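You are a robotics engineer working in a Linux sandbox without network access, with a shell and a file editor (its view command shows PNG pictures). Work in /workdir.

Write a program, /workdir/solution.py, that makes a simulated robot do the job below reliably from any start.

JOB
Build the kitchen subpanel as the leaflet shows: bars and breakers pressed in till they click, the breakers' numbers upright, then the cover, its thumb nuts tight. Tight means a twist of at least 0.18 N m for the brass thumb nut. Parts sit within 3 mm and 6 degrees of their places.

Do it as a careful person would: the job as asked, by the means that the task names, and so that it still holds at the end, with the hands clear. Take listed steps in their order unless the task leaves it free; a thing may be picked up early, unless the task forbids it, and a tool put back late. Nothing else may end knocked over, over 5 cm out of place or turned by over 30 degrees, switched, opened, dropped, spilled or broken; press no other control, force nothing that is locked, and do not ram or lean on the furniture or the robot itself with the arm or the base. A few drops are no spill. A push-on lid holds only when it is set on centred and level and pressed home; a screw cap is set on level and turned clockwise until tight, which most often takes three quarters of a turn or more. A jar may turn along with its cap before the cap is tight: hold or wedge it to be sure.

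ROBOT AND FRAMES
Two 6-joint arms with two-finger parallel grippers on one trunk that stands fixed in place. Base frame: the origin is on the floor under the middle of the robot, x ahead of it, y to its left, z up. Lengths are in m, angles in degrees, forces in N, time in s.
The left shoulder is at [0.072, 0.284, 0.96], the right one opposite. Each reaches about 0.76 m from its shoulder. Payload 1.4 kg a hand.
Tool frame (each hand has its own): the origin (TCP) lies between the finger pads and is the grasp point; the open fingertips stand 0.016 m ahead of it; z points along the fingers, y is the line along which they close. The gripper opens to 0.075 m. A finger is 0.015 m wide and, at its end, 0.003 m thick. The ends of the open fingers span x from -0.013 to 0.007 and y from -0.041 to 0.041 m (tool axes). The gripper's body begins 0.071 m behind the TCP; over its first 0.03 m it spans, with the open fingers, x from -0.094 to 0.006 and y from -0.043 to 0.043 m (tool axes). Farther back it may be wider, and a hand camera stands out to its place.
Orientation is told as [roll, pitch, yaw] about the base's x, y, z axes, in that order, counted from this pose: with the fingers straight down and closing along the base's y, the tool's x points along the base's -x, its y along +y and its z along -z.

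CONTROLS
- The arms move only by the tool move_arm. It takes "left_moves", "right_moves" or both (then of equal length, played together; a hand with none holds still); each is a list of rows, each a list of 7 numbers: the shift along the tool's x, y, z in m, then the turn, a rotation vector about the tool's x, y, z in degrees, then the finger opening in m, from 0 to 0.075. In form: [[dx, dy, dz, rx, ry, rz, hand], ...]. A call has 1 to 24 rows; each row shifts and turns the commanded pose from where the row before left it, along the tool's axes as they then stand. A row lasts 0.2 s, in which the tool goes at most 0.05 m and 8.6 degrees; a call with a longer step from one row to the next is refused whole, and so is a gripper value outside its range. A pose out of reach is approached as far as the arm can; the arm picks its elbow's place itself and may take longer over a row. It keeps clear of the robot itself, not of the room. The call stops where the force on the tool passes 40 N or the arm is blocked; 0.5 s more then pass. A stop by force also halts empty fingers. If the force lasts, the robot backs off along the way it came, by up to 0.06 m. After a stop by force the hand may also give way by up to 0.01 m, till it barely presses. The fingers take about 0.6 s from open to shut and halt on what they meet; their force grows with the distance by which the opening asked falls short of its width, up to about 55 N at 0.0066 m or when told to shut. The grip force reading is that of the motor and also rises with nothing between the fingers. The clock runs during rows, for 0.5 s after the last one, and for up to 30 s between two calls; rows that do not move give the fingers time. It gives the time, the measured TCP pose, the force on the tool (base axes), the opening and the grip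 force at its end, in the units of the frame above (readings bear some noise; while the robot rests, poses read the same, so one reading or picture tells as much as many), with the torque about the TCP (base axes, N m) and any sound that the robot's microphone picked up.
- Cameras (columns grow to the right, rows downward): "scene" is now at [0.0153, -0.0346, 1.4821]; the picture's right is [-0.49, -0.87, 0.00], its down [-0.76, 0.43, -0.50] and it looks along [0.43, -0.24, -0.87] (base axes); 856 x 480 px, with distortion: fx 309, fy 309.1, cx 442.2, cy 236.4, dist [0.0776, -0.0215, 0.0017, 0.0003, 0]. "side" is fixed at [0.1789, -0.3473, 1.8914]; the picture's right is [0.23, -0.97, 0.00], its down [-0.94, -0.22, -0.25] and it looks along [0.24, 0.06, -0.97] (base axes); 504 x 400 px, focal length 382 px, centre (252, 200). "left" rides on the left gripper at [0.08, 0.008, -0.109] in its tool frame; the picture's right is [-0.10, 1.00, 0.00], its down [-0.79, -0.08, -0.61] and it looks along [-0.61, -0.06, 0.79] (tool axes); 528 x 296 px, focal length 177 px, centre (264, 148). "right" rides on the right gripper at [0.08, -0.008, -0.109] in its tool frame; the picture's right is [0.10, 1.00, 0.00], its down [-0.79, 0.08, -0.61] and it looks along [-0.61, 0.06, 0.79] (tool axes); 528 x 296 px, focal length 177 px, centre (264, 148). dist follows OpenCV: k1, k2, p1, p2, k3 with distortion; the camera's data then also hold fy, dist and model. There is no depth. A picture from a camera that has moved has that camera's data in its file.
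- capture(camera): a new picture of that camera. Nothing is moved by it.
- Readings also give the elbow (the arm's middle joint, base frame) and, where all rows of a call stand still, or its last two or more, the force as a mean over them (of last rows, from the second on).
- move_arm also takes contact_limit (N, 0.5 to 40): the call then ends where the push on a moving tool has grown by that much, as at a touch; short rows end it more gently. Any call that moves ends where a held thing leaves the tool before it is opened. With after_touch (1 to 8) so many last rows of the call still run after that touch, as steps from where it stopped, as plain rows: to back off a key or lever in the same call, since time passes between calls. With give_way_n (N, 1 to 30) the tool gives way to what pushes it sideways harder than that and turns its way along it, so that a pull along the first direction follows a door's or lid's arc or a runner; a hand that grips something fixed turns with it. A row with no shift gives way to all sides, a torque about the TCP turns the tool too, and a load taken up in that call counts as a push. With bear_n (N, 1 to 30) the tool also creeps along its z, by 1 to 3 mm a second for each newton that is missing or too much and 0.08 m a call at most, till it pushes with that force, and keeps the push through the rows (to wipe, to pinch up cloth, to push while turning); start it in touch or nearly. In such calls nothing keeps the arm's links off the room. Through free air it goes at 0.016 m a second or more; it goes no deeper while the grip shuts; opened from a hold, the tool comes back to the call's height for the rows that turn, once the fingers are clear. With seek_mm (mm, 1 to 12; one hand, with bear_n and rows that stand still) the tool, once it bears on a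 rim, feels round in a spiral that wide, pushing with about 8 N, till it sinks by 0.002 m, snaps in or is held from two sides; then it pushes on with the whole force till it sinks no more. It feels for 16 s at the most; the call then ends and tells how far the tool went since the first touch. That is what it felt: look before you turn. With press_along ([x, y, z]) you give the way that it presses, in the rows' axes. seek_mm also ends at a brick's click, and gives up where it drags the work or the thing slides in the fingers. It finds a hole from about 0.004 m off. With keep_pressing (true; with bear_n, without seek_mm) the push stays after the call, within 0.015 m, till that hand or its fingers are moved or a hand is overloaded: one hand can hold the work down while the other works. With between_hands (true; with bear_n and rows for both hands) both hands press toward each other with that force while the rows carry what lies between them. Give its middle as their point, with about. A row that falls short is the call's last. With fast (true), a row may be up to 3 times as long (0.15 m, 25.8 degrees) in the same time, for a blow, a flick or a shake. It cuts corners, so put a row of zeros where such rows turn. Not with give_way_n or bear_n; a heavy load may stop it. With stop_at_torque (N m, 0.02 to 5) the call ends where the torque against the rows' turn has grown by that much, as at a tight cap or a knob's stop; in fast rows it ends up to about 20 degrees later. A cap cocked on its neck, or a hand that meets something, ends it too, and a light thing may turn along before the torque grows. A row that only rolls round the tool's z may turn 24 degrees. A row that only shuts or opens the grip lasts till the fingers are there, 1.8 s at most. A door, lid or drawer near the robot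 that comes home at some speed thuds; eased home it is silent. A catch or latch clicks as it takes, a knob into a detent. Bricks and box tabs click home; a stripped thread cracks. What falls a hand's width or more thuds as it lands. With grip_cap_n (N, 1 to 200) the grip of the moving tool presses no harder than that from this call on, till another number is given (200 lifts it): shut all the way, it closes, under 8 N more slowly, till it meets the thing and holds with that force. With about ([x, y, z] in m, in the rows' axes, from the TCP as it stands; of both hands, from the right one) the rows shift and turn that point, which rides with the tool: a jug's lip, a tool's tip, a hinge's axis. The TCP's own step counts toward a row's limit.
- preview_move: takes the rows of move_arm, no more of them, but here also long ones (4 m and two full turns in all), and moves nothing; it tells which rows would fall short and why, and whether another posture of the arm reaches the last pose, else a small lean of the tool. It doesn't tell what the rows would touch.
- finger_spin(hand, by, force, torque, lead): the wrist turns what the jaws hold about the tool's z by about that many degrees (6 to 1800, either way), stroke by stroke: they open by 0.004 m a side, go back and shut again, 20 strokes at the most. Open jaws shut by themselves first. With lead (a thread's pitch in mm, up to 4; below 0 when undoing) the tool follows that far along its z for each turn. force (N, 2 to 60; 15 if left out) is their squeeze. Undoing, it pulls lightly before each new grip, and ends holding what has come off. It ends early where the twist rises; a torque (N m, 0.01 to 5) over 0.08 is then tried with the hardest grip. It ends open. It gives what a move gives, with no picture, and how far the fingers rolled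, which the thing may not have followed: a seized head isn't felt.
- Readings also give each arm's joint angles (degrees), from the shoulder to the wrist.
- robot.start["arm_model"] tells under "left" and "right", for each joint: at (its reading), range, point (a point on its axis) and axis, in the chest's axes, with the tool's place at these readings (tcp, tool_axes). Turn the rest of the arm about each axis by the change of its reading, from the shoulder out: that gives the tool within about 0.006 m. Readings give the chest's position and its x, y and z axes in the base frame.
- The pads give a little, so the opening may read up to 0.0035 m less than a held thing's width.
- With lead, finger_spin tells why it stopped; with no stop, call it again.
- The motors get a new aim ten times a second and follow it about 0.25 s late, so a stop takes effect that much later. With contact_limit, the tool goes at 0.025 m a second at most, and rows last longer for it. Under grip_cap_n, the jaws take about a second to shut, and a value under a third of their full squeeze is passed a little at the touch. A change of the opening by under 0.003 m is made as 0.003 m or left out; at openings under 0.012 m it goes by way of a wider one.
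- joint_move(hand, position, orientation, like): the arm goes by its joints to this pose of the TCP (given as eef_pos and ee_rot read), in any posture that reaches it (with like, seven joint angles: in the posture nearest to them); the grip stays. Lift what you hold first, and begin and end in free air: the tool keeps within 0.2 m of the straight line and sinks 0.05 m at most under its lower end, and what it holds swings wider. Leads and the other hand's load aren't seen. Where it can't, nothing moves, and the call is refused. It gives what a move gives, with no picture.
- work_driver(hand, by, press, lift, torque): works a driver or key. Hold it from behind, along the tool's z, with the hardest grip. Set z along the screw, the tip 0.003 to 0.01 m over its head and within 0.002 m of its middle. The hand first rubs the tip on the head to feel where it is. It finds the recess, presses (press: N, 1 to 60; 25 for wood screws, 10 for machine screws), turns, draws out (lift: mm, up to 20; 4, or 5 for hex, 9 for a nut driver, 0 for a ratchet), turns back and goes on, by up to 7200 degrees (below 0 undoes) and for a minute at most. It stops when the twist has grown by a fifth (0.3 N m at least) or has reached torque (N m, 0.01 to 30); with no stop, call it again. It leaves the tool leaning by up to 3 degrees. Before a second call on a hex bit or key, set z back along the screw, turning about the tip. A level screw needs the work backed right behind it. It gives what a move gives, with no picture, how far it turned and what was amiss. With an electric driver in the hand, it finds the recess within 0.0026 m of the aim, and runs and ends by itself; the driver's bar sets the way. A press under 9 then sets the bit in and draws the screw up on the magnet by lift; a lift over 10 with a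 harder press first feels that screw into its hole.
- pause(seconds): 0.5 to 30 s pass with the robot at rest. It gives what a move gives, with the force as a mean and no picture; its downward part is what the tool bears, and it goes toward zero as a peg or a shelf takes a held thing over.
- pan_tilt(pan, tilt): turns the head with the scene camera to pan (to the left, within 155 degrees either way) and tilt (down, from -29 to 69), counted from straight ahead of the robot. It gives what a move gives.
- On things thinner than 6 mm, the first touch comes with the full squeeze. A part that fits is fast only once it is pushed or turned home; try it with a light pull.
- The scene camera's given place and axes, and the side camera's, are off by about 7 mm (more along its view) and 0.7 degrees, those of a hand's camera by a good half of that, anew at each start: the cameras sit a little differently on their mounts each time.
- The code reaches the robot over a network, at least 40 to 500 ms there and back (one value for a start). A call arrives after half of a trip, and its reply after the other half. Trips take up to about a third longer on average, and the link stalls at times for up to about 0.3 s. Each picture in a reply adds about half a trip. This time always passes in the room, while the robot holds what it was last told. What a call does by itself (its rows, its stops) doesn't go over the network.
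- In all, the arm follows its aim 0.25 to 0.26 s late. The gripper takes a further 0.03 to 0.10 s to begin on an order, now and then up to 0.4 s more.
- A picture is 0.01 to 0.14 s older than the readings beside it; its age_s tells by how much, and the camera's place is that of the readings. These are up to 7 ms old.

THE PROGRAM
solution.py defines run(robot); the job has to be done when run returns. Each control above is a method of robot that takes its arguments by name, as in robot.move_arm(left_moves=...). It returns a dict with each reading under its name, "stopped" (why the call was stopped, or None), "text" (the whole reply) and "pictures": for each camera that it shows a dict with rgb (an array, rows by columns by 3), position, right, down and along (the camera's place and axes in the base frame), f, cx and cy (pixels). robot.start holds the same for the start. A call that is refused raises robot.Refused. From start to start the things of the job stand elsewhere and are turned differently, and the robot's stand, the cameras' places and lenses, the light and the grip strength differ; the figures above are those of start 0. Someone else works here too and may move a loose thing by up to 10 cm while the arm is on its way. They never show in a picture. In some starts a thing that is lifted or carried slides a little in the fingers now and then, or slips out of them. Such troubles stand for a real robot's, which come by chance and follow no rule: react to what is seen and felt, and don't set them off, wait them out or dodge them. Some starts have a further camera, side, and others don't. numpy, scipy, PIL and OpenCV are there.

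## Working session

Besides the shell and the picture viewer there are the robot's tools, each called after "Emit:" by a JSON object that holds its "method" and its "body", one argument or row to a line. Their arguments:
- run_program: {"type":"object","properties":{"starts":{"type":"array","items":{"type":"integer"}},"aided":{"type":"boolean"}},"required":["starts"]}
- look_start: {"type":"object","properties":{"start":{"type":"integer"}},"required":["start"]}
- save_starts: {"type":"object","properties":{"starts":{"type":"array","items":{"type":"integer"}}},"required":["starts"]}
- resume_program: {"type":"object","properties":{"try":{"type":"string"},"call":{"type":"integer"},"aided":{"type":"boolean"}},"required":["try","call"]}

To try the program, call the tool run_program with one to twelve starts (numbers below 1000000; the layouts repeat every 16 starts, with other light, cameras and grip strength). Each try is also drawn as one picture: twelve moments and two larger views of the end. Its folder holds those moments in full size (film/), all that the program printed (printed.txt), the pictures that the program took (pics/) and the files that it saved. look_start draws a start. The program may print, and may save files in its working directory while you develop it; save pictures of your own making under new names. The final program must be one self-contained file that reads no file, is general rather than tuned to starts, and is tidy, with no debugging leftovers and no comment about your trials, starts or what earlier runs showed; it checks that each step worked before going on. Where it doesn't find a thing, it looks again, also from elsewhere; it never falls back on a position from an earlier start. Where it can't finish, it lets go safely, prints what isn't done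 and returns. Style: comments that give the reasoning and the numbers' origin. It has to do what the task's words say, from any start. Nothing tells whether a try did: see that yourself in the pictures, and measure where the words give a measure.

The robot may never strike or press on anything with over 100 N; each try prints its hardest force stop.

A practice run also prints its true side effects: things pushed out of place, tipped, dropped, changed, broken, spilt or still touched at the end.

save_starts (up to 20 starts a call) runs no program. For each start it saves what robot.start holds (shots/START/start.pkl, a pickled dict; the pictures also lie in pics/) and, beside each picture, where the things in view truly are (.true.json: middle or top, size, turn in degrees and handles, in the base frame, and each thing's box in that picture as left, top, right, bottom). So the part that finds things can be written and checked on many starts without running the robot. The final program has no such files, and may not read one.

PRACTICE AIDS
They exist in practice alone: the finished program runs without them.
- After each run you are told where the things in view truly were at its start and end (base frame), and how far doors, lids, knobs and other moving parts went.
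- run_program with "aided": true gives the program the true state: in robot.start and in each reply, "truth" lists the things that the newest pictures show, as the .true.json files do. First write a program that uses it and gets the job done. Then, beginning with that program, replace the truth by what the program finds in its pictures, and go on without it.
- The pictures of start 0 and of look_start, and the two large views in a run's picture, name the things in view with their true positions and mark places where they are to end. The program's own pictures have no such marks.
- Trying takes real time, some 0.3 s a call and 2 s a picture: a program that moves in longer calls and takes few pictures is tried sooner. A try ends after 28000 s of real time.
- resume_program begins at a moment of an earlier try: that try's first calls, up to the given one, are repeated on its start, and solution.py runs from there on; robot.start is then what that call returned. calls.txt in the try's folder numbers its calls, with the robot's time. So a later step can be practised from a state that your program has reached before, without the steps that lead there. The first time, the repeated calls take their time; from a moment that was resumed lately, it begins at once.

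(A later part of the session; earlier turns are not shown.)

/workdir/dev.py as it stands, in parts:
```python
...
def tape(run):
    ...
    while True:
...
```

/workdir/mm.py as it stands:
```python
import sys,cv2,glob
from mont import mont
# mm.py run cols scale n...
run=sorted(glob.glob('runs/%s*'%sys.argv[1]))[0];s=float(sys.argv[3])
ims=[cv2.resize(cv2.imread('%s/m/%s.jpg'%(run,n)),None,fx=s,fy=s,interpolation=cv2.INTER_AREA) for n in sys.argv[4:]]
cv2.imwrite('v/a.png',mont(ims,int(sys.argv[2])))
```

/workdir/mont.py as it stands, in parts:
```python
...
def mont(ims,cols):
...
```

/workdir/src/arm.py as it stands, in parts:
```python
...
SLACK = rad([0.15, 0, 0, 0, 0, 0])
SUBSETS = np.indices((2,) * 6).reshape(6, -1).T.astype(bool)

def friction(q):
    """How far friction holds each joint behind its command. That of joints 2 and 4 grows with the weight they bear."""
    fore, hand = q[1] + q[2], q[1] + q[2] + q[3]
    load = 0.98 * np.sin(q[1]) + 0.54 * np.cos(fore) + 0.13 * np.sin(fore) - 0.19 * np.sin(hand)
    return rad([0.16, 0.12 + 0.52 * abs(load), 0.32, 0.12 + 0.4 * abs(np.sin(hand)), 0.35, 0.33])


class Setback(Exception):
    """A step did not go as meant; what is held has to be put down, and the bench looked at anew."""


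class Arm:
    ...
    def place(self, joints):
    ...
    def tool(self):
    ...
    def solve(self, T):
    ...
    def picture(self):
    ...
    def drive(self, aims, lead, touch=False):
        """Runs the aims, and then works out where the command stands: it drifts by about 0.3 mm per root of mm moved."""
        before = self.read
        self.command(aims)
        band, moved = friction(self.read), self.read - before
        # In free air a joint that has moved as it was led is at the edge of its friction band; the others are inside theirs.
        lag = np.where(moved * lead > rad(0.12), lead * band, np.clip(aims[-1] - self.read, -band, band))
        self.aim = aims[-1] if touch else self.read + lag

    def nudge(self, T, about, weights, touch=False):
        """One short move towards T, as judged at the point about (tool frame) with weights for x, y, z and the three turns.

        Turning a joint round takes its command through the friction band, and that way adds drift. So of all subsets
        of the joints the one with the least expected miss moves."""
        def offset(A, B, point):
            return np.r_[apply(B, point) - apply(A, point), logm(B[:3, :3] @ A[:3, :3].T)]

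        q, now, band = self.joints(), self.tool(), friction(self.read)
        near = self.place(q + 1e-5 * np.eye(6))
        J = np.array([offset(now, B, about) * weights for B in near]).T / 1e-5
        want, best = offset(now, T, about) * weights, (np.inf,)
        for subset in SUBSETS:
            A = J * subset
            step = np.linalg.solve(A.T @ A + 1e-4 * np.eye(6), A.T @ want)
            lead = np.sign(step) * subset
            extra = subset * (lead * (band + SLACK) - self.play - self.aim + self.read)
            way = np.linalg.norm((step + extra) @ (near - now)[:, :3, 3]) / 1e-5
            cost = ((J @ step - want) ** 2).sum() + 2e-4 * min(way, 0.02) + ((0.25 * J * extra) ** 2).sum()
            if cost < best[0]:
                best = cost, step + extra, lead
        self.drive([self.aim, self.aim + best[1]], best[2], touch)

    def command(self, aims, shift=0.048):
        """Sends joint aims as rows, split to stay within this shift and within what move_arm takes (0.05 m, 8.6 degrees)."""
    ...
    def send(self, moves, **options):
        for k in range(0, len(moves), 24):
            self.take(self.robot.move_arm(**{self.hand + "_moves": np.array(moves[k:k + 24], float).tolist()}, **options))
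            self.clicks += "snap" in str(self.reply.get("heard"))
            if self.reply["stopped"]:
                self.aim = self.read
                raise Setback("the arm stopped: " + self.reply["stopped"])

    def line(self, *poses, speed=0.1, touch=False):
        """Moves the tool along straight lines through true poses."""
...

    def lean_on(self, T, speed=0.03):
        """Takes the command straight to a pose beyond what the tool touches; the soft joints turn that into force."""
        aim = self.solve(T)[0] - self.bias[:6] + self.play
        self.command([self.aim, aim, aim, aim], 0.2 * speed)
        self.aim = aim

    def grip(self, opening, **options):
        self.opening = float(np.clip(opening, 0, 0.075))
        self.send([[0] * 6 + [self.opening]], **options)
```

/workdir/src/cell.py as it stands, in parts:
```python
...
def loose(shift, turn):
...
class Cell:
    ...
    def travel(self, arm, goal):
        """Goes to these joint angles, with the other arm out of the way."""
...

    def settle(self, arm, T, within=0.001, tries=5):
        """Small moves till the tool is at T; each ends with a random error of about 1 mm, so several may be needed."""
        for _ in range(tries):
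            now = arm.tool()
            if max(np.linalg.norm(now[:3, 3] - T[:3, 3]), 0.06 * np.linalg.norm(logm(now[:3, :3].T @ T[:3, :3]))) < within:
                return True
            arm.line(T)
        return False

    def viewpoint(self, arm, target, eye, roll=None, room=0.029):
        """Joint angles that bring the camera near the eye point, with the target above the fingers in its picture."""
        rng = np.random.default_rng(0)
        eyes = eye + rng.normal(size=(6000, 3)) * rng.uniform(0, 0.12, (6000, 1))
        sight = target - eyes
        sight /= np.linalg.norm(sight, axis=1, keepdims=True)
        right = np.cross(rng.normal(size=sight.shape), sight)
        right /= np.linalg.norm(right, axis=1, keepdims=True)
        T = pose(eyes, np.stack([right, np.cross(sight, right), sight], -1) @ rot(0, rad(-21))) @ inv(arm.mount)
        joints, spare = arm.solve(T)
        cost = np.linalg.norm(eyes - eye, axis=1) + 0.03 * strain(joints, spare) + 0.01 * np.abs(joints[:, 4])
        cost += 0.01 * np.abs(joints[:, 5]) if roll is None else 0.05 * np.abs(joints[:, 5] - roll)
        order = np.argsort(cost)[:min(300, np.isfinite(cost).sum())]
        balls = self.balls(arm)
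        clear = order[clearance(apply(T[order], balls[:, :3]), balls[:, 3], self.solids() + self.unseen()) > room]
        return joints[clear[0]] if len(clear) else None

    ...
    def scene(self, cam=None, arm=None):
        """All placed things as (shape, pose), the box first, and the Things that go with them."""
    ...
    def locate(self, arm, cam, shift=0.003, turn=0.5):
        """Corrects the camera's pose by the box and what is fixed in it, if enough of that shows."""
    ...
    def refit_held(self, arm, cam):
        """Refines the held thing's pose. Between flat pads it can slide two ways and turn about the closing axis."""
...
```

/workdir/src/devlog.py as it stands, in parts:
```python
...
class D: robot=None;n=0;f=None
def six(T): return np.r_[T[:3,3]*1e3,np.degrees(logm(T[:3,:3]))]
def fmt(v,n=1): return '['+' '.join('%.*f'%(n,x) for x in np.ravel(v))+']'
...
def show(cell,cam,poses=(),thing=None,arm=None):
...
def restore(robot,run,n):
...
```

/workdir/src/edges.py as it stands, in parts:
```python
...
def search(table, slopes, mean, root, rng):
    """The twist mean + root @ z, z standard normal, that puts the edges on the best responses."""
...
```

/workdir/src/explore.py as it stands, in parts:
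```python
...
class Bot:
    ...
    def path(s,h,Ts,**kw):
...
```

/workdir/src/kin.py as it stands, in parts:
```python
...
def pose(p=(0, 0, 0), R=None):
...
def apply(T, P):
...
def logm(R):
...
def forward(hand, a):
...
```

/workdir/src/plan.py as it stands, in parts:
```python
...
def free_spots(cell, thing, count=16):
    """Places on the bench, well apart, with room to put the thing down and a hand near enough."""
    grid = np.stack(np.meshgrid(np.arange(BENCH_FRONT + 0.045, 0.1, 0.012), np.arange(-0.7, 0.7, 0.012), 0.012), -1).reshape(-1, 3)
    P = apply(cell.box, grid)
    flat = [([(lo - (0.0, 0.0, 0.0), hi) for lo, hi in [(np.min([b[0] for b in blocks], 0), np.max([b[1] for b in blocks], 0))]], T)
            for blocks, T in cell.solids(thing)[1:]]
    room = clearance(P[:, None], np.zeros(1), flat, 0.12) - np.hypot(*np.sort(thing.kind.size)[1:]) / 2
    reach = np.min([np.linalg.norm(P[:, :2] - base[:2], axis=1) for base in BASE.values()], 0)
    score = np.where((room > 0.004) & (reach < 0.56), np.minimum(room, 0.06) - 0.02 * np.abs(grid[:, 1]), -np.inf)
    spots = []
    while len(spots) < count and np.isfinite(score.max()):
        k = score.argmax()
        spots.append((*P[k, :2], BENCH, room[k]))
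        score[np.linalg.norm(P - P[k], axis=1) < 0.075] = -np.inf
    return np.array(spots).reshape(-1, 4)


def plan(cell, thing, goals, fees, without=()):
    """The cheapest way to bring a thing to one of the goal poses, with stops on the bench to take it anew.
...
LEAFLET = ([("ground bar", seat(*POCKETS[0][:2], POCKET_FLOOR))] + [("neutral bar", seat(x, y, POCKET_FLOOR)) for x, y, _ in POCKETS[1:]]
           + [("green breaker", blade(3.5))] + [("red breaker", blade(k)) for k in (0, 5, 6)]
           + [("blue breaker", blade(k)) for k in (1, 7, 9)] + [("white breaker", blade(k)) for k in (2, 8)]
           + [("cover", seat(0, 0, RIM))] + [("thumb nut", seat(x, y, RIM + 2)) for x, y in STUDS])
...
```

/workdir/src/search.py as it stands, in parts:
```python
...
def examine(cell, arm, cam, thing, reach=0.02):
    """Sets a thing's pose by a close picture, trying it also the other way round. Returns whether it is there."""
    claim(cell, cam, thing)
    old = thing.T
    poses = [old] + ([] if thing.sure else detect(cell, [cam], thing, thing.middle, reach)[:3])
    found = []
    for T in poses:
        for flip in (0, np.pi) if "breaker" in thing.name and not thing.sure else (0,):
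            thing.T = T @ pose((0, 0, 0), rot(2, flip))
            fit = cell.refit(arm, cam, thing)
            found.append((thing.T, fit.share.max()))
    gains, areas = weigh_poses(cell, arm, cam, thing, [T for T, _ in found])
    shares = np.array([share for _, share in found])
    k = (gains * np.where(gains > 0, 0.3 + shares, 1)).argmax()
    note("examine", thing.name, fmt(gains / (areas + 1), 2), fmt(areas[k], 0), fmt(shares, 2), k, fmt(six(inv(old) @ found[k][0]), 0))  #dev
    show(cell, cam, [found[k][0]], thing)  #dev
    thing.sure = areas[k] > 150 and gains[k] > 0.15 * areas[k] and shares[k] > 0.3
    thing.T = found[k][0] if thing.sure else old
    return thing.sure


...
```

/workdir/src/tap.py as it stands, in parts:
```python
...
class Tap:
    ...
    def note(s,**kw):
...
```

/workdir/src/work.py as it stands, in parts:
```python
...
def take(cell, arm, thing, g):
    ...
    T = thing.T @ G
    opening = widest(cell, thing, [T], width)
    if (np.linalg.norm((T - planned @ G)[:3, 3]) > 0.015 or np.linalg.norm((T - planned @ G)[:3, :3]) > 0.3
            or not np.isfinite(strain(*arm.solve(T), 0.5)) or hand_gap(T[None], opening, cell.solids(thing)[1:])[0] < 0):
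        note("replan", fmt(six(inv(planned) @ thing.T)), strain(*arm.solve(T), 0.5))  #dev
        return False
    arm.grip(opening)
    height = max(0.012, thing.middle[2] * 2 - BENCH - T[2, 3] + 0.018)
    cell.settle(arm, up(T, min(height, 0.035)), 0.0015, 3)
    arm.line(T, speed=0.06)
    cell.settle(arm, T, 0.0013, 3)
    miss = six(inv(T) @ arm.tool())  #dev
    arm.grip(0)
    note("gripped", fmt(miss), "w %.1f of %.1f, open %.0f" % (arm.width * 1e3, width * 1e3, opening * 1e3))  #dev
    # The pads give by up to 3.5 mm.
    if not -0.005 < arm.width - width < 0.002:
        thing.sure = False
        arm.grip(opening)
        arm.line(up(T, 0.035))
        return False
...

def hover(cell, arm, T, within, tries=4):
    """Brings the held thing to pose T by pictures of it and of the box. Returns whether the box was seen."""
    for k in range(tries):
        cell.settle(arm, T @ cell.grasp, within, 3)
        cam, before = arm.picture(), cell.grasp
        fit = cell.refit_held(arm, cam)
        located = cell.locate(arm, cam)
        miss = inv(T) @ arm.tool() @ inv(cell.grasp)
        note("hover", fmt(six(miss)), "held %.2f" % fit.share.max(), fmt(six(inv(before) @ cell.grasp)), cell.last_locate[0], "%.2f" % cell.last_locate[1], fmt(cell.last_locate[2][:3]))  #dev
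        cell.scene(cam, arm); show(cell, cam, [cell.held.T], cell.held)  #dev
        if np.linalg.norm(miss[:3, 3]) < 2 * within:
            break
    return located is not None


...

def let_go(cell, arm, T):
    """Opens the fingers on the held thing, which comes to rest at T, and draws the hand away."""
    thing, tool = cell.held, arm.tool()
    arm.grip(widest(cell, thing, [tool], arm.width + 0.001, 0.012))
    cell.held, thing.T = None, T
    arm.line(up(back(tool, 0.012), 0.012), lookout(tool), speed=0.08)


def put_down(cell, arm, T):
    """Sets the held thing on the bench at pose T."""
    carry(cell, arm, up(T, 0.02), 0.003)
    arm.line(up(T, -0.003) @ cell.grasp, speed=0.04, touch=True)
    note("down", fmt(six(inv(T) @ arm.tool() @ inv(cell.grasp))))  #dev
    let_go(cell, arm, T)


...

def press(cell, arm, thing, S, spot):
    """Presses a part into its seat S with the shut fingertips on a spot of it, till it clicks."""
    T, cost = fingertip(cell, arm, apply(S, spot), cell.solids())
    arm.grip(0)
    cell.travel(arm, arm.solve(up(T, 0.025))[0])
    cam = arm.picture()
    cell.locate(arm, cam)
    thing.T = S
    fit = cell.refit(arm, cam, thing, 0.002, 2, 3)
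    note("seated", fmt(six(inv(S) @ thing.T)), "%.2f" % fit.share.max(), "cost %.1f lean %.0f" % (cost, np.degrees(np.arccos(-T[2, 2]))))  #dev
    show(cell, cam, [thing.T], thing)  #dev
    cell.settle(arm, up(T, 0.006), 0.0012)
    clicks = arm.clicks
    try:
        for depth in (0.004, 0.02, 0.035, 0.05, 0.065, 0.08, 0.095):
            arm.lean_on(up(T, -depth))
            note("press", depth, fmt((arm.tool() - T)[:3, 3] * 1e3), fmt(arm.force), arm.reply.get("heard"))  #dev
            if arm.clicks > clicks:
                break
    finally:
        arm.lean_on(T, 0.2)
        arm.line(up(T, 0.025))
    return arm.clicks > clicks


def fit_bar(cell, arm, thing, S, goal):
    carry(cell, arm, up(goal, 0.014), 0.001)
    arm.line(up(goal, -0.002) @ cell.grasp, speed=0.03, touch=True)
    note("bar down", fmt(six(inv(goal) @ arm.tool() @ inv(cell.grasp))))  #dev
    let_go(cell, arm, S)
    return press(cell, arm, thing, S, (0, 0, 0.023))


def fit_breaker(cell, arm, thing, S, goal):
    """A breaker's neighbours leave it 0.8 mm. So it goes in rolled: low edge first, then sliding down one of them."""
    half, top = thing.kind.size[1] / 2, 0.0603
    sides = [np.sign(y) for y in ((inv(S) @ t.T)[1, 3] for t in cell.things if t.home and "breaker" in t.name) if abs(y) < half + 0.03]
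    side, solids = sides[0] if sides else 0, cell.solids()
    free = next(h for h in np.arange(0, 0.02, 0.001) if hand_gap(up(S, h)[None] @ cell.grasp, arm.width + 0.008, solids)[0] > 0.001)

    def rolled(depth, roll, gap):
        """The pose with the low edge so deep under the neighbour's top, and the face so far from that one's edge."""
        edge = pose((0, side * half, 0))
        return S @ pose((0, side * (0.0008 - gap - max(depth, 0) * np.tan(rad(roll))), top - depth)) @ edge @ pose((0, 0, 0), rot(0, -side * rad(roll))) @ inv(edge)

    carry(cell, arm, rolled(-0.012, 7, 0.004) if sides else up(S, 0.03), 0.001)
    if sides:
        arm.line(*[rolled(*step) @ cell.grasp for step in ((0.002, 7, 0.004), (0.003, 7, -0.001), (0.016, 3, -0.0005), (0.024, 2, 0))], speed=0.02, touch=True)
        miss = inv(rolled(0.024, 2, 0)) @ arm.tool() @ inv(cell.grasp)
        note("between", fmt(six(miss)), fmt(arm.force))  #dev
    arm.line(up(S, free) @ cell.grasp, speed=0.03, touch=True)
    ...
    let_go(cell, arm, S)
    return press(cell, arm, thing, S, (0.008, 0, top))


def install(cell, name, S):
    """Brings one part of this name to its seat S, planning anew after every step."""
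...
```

```bash
cd /workdir; python tr.py 016 452 460 | cut -c1-190; python - <<'E'
import dev
T=dev.tape('016')
for e in T[-4:]:
    if 'r' in e: print(e['n'],e['r']['right_gripper_width'],e['r']['right_gripper_force'],e['r']['right_eef_pos'],e['r'].get('heard'),e['r']['stopped'])
E
python mm.py 016 2 0.8 433 446 452 112
```

```text
453 r 1 dcmd [0.00 0.00 0.00 0.00 0.00 0.00] dq [0.00 0.00 0.00 0.00 0.00 0.00] lag [-1.01 -0.12 0.01 -1.17 0.34 1.36] dp [0.0 0.0 0.0] q 
454 r 2 dcmd [-3.84 9.35 -5.78 -4.69 3.23 2.58] dq [-3.85 9.41 -5.86 -5.16 2.58 2.73] lag [-1.00 -0.18 0.08 -0.71 0.98 1.21] dp [14.7 -32.6 -15.7] q 
455 r 1 dcmd [-0.03 0.01 0.70 0.39 0.40 -0.28] dq [-0.02 0.25 0.16 -0.15 0.27 -0.00] lag [-1.00 -0.43 0.63 -0.16 1.11 0.93] dp [-0.6 1.1 -2.1] q 
456 r 2 dcmd [-0.03 6.62 0.13 -6.81 0.16 0.02] dq [-0.38 6.41 0.30 -6.71 0.79 0.08] lag [-0.65 -0.22 0.45 -0.27 0.49 0.87] dp [-0.6 -0.2 -23.2] q 
457 r 1 dcmd [0.00 0.00 0.00 0.00 0.00 0.00] dq [0.07 -0.01 0.05 0.11 -0.13 -0.09] lag [-0.72 -0.20 0.40 -0.38 0.62 0.96] dp [-0.4 0.5 -0.4] q 
458 r 2 dcmd [0.01 -9.54 -0.80 9.04 0.14 -0.11] dq [-0.25 -8.00 -0.18 9.33 0.31 0.02] lag [-0.46 -1.75 -0.22 -0.67 0.45 0.84] dp [-3.6 1.4 24.5] q 
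459 r 23 dcmd [5.14 -19.16 1.79 19.84 -0.80 -1.44] dq [4.68 -20.91 1.58 19.17 -0.34 -0.60] lag [0.00 0.00 0.00 0.00 0.00 0.00] dp [-2.4 36.9 65.1] q [-29 -1 60 -114 -21 -16]
456 0.0444 0.0 [0.3585, -0.5594, 0.792] None None
457 0.0238 58.1 [0.3581, -0.5589, 0.7916] None None
458 0.0238 58.0 [0.3545, -0.5575, 0.8161] None None
459 0.0 38.9 [0.3521, -0.5206, 0.8812] None stopped in row 3 (right hand): the held thing left the tool; the commanded pose is now the measured one
```

View /workdir/v/a.png

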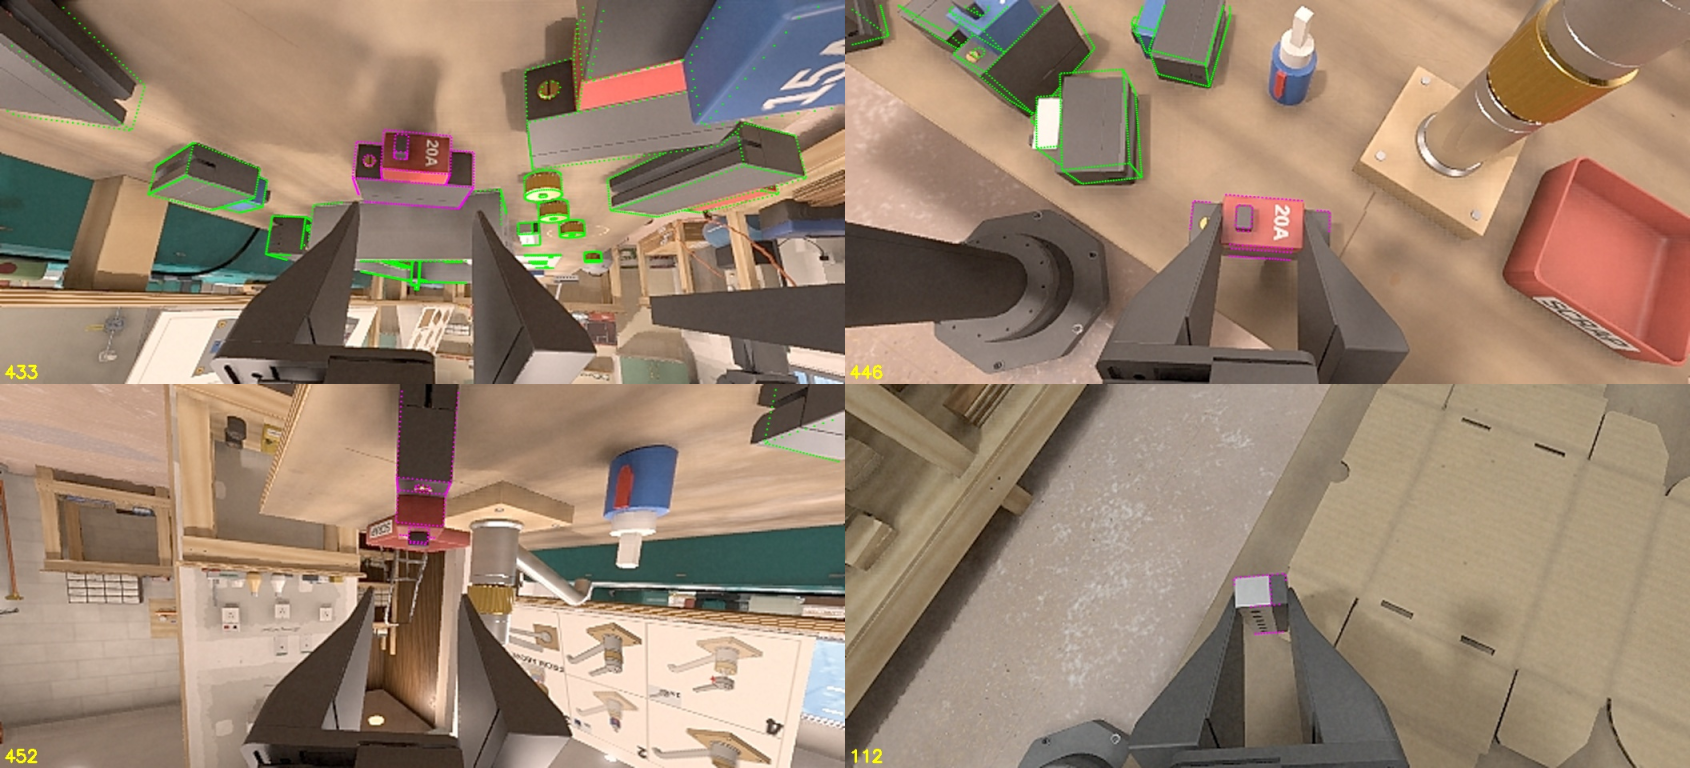

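```bash
cd /workdir; python - <<'E'
s=open('/workdir/src/arm.py').read()
s=s.replace('''SUBSETS =''','''# The joints' stiffness (N m a radian), from pressing on the bench, and how far each may jump when it breaks loose.
STIFFNESS, JUMP = np.array([80, 80, 80, 20, 10, 10]), rad([0.08, 0.3, 0.3, 0.1, 0.1, 0.1])
SUBSETS =''')
s=s.replace("0.12 + 0.52 * abs(load), 0.32, 0.12 + 0.4 * abs(np.sin(hand)), 0.35, 0.33])","0.12 + 0.5 * abs(load), 0.38, 0.17 + 0.3 * abs(np.sin(hand)), 0.35, 0.3])")
s=s.replace('''        # In free air a joint that has moved as it was led is at the edge of its friction band; the others are inside theirs.
        lag = np.where(moved * lead > rad(0.12), lead * band, np.clip(aims[-1] - self.read, -band, band))
''','''        # In free air each joint is inside its friction band, and one that has moved as it was led is near the edge.
        lag = np.clip(aims[-1] - self.read, -band, band)
        lag += 0.6 * (moved * lead > rad(0.12)) * (lead * band - lag)
''')
s=s.replace("+ ((0.25 * J * extra) ** 2).sum()","+ ((0.2 * J * extra) ** 2 + (A * JUMP) ** 2).sum()")
s=s.replace("self.drive([self.aim, self.aim + best[1]], best[2], touch)","self.drive(np.linspace(self.aim, self.aim + best[1], 3), best[2], touch)")
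s=s.replace("def nudge(self, T, about, weights, touch=False)","def nudge(self, T, about, weights)").replace("best[2], touch)","best[2])")
a=s.index('    def lean_on');b=s.index('    def grip(self')
s=s[:a]+'''    def push(self, force, about, joints, speed=0.05):
        """Sets the command off from these joint readings so that the soft joints bear on a point (tool frame) with a force."""
        near = self.place(self.joints() + 1e-5 * np.eye(6))
        bend = (apply(near, [about])[:, 0] - apply(self.tool(), about)) / 1e-5 @ force / STIFFNESS
        aim = joints + bend + np.clip(bend, -friction(joints), friction(joints))
        self.command([self.aim, aim, aim, aim], 0.2 * speed)
        self.aim = aim

    def relax(self):
        """Takes the command back to where the tool is, so that it doesn't spring when the fingers open."""
        self.command([self.aim, self.read])
        self.aim = self.aim * 0 + self.read

'''.replace("self.aim = self.aim * 0 + self.read","self.aim = self.read")+s[b:]
s=s.replace('''        self.command([self.aim, self.read])
        self.aim = self.read

''','''        self.drive([self.aim, self.read], np.zeros(6), True)

''')
open('/workdir/src/arm.py','w').write(s)

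s=open('/workdir/src/cell.py').read()
a=s.index('    def settle');b=s.index('    def viewpoint')
s=s[:a]+s[b:]
open('/workdir/src/cell.py','w').write(s)
s=open('/workdir/src/arm.py').read()
s=s.replace('''    def push(self''','''    def settle(self, T, within, about=(0, 0, 0.011), height=0.4, turn=0.04, tries=4):
        """Short moves till a point of the tool is where it would be at T; misses in height and turn count by these factors."""
        weights = np.array([1, 1, height, turn, turn, turn])
        for _ in range(tries):
            miss = np.linalg.norm(offset(self.tool(), T, about) * weights)
            if miss < within:
                break
            self.line(T) if miss > 0.008 else self.nudge(T, about, weights)

    def push(self''')
s=s.replace('''        def offset(A, B, point):
            return np.r_[apply(B, point) - apply(A, point), logm(B[:3, :3] @ A[:3, :3].T)]

''','')
s=s.replace('''class Setback''','''def offset(A, B, point):
    """The shift of a point and the turn, in the base's axes, from pose A to pose B."""
    return np.r_[apply(B, point) - apply(A, point), logm(B[:3, :3] @ A[:3, :3].T)]


class Setback''')
open('/workdir/src/arm.py','w').write(s)

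s=open('/workdir/src/work.py').read()
s=s.replace('''    cell.settle(arm, up(T, min(height, 0.035)), 0.0015, 3)
    arm.line(T, speed=0.06)
    cell.settle(arm, T, 0.0013, 3)
''','''    arm.line(up(T, min(height, 0.035)), speed=0.06)
    arm.settle(up(T, min(height, 0.035)), 0.0018, height=0.2, tries=3)
    arm.line(T, speed=0.04)
    arm.settle(T, 0.0018, height=0.8, tries=3)
''')
a=s.index('def hover');b=s.index('def let_go')
s=s[:a]+'''def align(cell, arm, T, within, turn=0.03, tries=6):
    """Brings the held thing to pose T by pictures of it and of the box."""
    weights = np.array([1, 1, 0.25, turn, turn, turn])
    for k in range(tries):
        foot = inv(cell.grasp)[:3, 3]
        arm.settle(T @ cell.grasp, 0.8 * within, foot, 0.25, turn, 3)
        cam, before = arm.picture(), cell.grasp
        fit = cell.refit_held(arm, cam)
        located = cell.locate(arm, cam)
        miss = offset(T, arm.tool() @ inv(cell.grasp), (0, 0, 0))
        note("align", fmt(miss * [1e3, 1e3, 1e3, 57, 57, 57]), "held %.2f" % fit.share.max(), fmt(six(inv(before) @ cell.grasp)), cell.last_locate[0], "%.2f" % cell.last_locate[1], fmt(cell.last_locate[2][:3]))  #dev
        cell.scene(cam, arm); show(cell, cam, [cell.held.T], cell.held)  #dev
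        if np.linalg.norm(miss * weights) < within:
            break


def carry(cell, arm, T, within):
    cell.travel(arm, arm.solve(T @ cell.grasp)[0])
    align(cell, arm, T, within)


def touch_down(cell, arm, T, force=1.5):
    """Lowers the held thing to pose T and lets it bear lightly. Returns where it then is, in the frame of T."""
    arm.line(T @ cell.grasp, speed=0.03, touch=True)
    arm.push((0, 0, -force), inv(cell.grasp)[:3, 3], arm.read)
    arm.relax()
    miss = inv(T) @ arm.tool() @ inv(cell.grasp)
    note("down", fmt(offset(T, T @ miss, (0, 0, 0)) * [1e3, 1e3, 1e3, 57, 57, 57]))  #dev
    return miss


'''+s[b:]
s=s.replace('''    carry(cell, arm, up(T, 0.02), 0.003)
    arm.line(up(T, -0.003) @ cell.grasp, speed=0.04, touch=True)
    note("down", fmt(six(inv(T) @ arm.tool() @ inv(cell.grasp))))  #dev
    let_go(cell, arm, T)
''','''    carry(cell, arm, up(T, 0.02), 0.004)
    shift = (T @ touch_down(cell, arm, T) - T)[:3, 3]
    let_go(cell, arm, pose(shift * (1, 1, 0)) @ T)
''')
a=s.index('    cell.settle(arm, up(T, 0.006), 0.0012)');b=s.index('def fit_bar')
s=s[:a]+'''    tip = apply(inv(T), apply(S, spot))
    T = pose(apply(thing.T, spot) - apply(S, spot)) @ T
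    arm.line(up(T, 0.005), speed=0.05)
    arm.settle(up(T, 0.005), 0.0012, tip, 0.25, 0.01)
    arm.line(T, speed=0.02, touch=True)
    clicks, joints = arm.clicks, arm.solve(T)[0] - arm.bias[:6]
    try:
        for force in (2, 5, 8, 12, 16, 20, 24, 28, 32, 36):
            arm.push(force * (S[:3, :3] @ slant), tip, joints)
            note("press", force, fmt((apply(arm.tool(), tip) - apply(T, tip)) * 1e3), fmt(arm.force), arm.reply.get("heard"), "%.0f mm" % np.linalg.norm(1e3 * (forward(arm.hand, arm.aim) - forward(arm.hand, arm.read))[:3, 3]))  #dev
            if arm.clicks > clicks:
                break
    finally:
        arm.relax()
        arm.line(up(arm.tool(), 0.025))
    return arm.clicks > clicks


'''+s[b:]
s=s.replace("def press(cell, arm, thing, S, spot):","def press(cell, arm, thing, S, spot, slant):")
s=s.replace('''    carry(cell, arm, up(goal, 0.014), 0.001)
    arm.line(up(goal, -0.002) @ cell.grasp, speed=0.03, touch=True)
    note("bar down", fmt(six(inv(goal) @ arm.tool() @ inv(cell.grasp))))  #dev
    let_go(cell, arm, S)
    return press(cell, arm, thing, S, (0, 0, 0.023))
''','''    carry(cell, arm, up(goal, 0.016), 0.004)
    for _ in range(5):
        align(cell, arm, up(goal, 0.009), 0.0013)
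        if (goal @ touch_down(cell, arm, goal) - goal)[2, 3] < 0.003:
            break
        arm.line(up(goal, 0.012) @ cell.grasp)
    let_go(cell, arm, S)
    return press(cell, arm, thing, S, (0, 0, 0.023), (0.1, 0.2 * (1 if arm.hand == "right" else -1), -1))
''')
s=s.replace("(0.008, 0, top))","(0.006, 0, top), (0.3, 0, -1))")
s=s.replace('''else up(S, 0.03), 0.001)''','''else up(S, 0.02), 0.0013)''')
open('/workdir/src/work.py','w').write(s)

s=open('/workdir/src/search.py').read()
s=s.replace("thing.sure = areas[k] > 150 and gains[k] > 0.15 * areas[k] and shares[k] > 0.3","thing.sure = areas[k] > 150 and shares[k] > 0.3 and gains[k] / areas[k] + 2 * shares[k] > 1.1")
s=s.replace("k = (gains * np.where(gains > 0, 0.3 + shares, 1)).argmax()","k = (gains / (areas.max() + 1) + shares).argmax()")
open('/workdir/src/search.py','w').write(s)
s=open('/workdir/src/plan.py').read()
s=s.replace("np.arange(BENCH_FRONT + 0.045, 0.1, 0.012), np.arange(-0.7, 0.7, 0.012)","np.arange(BENCH_FRONT + 0.06, 0.1, 0.012), np.arange(-0.56, 0.44, 0.012)")
open('/workdir/src/plan.py','w').write(s)
E
cat > solution.py <<'E'
import sys,os,pickle,traceback
os.environ['OPENBLAS_NUM_THREADS']='1'
sys.path[:0]=['/workdir/src','/workdir']
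from work import *
from tap import Tap
def run(robot):
    cv2.setNumThreads(1)
    D.robot=robot=Tap(robot);C=restore(robot,'016_start1',56)
    for a in C.arms: a.aim=a.read
    try:
        for name,S in LEAFLET[:3]:
            note(name,install(C,name,C.box@S),loud=True)
    except Exception: note(traceback.format_exc()[-500:],loud=True)
E
```

```text
(no output)
```

Emit:
{"method": "resume_program", "body": {
  "try": "016_start1",
  "call": 56
}}

```text
start 1: the program ran to its end; ended at 236 s after 80 calls; force stops 0; side effects: neutral bar is still touched; picture: runs/022_start1/film.png
truly, at the start (base frame, m): grey subpanel cover middle [0.517, 0.306, 0.74], turned 0.0 degrees; red breaker middle [0.501, -0.222, 0.742], turned 66.0 degrees; blue breaker middle [0.47, -0.399, 0.742], turned -66.0 degrees; white breaker middle [0.616, -0.375, 0.742], turned 147.0 degrees; wide green breaker middle [0.716, -0.079, 0.755], turned -20.0 degrees; red breaker middle [0.321, -0.164, 0.742], turned -18.0 degrees; red breaker middle [0.391, -0.27, 0.742], turned 93.0 degrees; blue breaker middle [0.38, -0.335, 0.764], turned -88.0 degrees; white breaker middle [0.355, -0.399, 0.742], turned -54.0 degrees; blue breaker middle [0.669, -0.238, 0.742], turned -77.0 degrees; short neutral bar middle [0.351, 0.073, 0.737], turned -62.0 degrees; short neutral bar middle [0.425, -0.002, 0.737], turned 92.0 degrees; long brass ground bar middle [0.416, 0.106, 0.737], turned 82.0 degrees; brass thumb nut middle [0.32, 0.188, 0.738], turned -46.0 degrees; brass thumb nut middle [0.379, -0.026, 0.738], turned 85.0 degrees; brass thumb nut middle [0.418, -0.167, 0.738], turned -94.0 degrees
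truly, at the end (base frame, m): grey subpanel cover middle [0.517, 0.306, 0.74], turned 0.0 degrees; red breaker middle [0.501, -0.222, 0.742], turned 66.0 degrees; blue breaker middle [0.47, -0.399, 0.742], turned -66.0 degrees; white breaker middle [0.616, -0.375, 0.742], turned 147.0 degrees; wide green breaker middle [0.716, -0.079, 0.755], turned -20.0 degrees; red breaker middle [0.321, -0.164, 0.742], turned -18.0 degrees; red breaker middle [0.391, -0.27, 0.742], turned 93.0 degrees; blue breaker middle [0.38, -0.335, 0.764], turned -88.0 degrees; white breaker middle [0.355, -0.399, 0.742], turned -54.0 degrees; blue breaker middle [0.669, -0.238, 0.742], turned -77.0 degrees; short neutral bar middle [0.351, 0.075, 0.765], turned -62.0 degrees; short neutral bar middle [0.425, -0.002, 0.737], turned 92.0 degrees; long brass ground bar middle [0.618, 0.0, 0.766], turned 90.0 degrees; brass thumb nut middle [0.32, 0.188, 0.738], turned -46.0 degrees; brass thumb nut middle [0.379, -0.026, 0.738], turned 85.0 degrees; brass thumb nut middle [0.418, -0.167, 0.738], turned -94.0 degrees
126 t216 ground bar True
136 t236 ine 208, in install
    put_down(cell, arm, goal)
    ~~~~~~~~^^^^^^^^^^^^^^^^^
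  File "/workdir/src/work.py", line 111, in put_down
    carry(cell, arm, up(T, 0.02), 0.004)
    ~~~~~^^^^^^^^^^^^^^^^^^^^^^^^^^^^^^^
  File "/workdir/src/work.py", line 87, in carry
    cell.travel(arm, arm.solve(T @ cell.grasp)[0])
    ~~~~~~~~~~~^^^^^^^^^^^^^^^^^^^^^^^^^^^^^^^^^^^
  File "/workdir/src/cell.py", line 65, in travel
    raise Setback("no clear way for the arm")
arm.Setback: no clear way for the arm
```

```bash
cd /workdir; grep -v saved runs/022_start1/notes.txt | cut -c1-150 | head -70
```

```text
56 t131 plan ground bar 4.8 E[351 -545]-rx70/25-U
60 t138 examine ground bar [1.41] [2026] [0.58] 0 [-2 0 -2 0 -1 0]
60 t138 close  0 0.00 [0.0 0.0 0.0] [-0.1 1.5 -0.1]
66 t146 gripped [0.8 -1.1 0.5 0.4 0.3 -0.1] w 13.3 of 14.0, open 34
70 t153 align [1.8 -2.3 -2.4 -0.1 0.4 0.1] held 0.92 [1.3 -0.1 0.5 -0.1 0.9 0.1] 1301 0.73 [0.5 1.6 0.7]
74 t157 align [-1.1 1.5 0.6 -0.6 0.8 -0.7] held 0.92 [-0.0 0.1 -0.0 -0.0 0.4 0.1] 1293 0.74 [-0.6 0.0 -0.4]
78 t161 align [-0.6 0.0 2.7 -1.7 0.6 -0.1] held 0.92 [-0.1 -0.1 0.2 -0.0 0.3 0.1] 1295 0.72 [0.9 0.1 -0.5]
81 t165 down [8.1 5.9 11.7 0.7 -1.3 0.2]
84 t167 align [-0.5 -0.7 -1.3 -1.0 -0.0 -0.2] held 0.92 [-0.3 0.1 -0.2 0.0 0.5 -0.1] 1259 0.72 [-1.1 0.1 0.6]
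87 t170 down [-2.2 -1.8 7.6 -0.7 0.3 -0.0]
91 t174 align [-0.5 -0.1 1.3 0.9 0.4 -0.4] held 0.92 [0.1 -0.1 0.4 -0.0 -0.5 0.1] 1275 0.73 [0.3 0.2 -0.3]
94 t177 down [-1.7 -3.1 9.2 -0.4 0.5 -0.5]
99 t182 align [-0.3 0.4 3.3 0.4 0.4 0.3] held 0.91 [0.1 0.0 0.4 -0.0 -0.4 0.1] 1287 0.73 [0.5 -0.2 -0.1]
102 t186 down [0.4 1.4 7.8 0.3 -0.0 -0.0]
107 t190 align [-0.8 -0.7 -1.2 -1.0 -0.1 -0.5] held 0.92 [-0.3 0.1 -0.5 0.0 0.9 -0.0] 1274 0.73 [-0.3 -0.0 0.3]
110 t194 down [-1.2 2.1 7.1 -0.0 -0.0 0.5]
116 t202 seated [4.2 1.1 2.6 1.4 -3.6 2.3] 0.87 cost 1.1 lean 41
121 t209 press 2 [0.4 2.1 2.1] [0.1 -0.0 3.9] None 30 mm
122 t210 press 5 [-0.4 2.5 0.9] [-1.4 -0.7 6.7] None 52 mm
123 t212 press 8 [-0.5 2.7 0.0] [-1.1 -1.3 10.4] None 73 mm
124 t214 press 12 [-1.9 2.8 -2.1] [-6.7 -5.0 13.6] snap 99 mm
126 t216 ground bar True
126 t216 plan neutral bar 5.6 S[346 83]-lz40/50-E-lx50/40-U-lx10/10-U
130 t228 examine neutral bar [0.94 0.94 0.94 0.94] [1429] [0.77 0.77 0.77 0.77] 2 [0 0 -1 -0 0 -0]
130 t228 close located 730 0.57 [0.8 2.3 -3.7] [-0.8 -0.4 -0.4]
135 t235 gripped [1.4 0.3 0.7 0.6 -0.5 -0.2] w 23.2 of 23.0, open 43
136 t236 ine 208, in install
    put_down(cell, arm, goal)
    ~~~~~~~~^^^^^^^^^^^^^^^^^
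  File "/workdir/src/work.py", line 111, in put_down
    carry(cell, arm, up(T, 0.02), 0.004)
    ~~~~~^^^^^^^^^^^^^^^^^^^^^^^^^^^^^^^
  File "/workdir/src/work.py", line 87, in carry
    cell.travel(arm, arm.solve(T @ cell.grasp)[0])
    ~~~~~~~~~~~^^^^^^^^^^^^^^^^^^^^^^^^^^^^^^^^^^^
  File "/workdir/src/cell.py", line 65, in travel
    raise Setback("no clear way for the arm")
arm.Setback: no clear way for the arm
```

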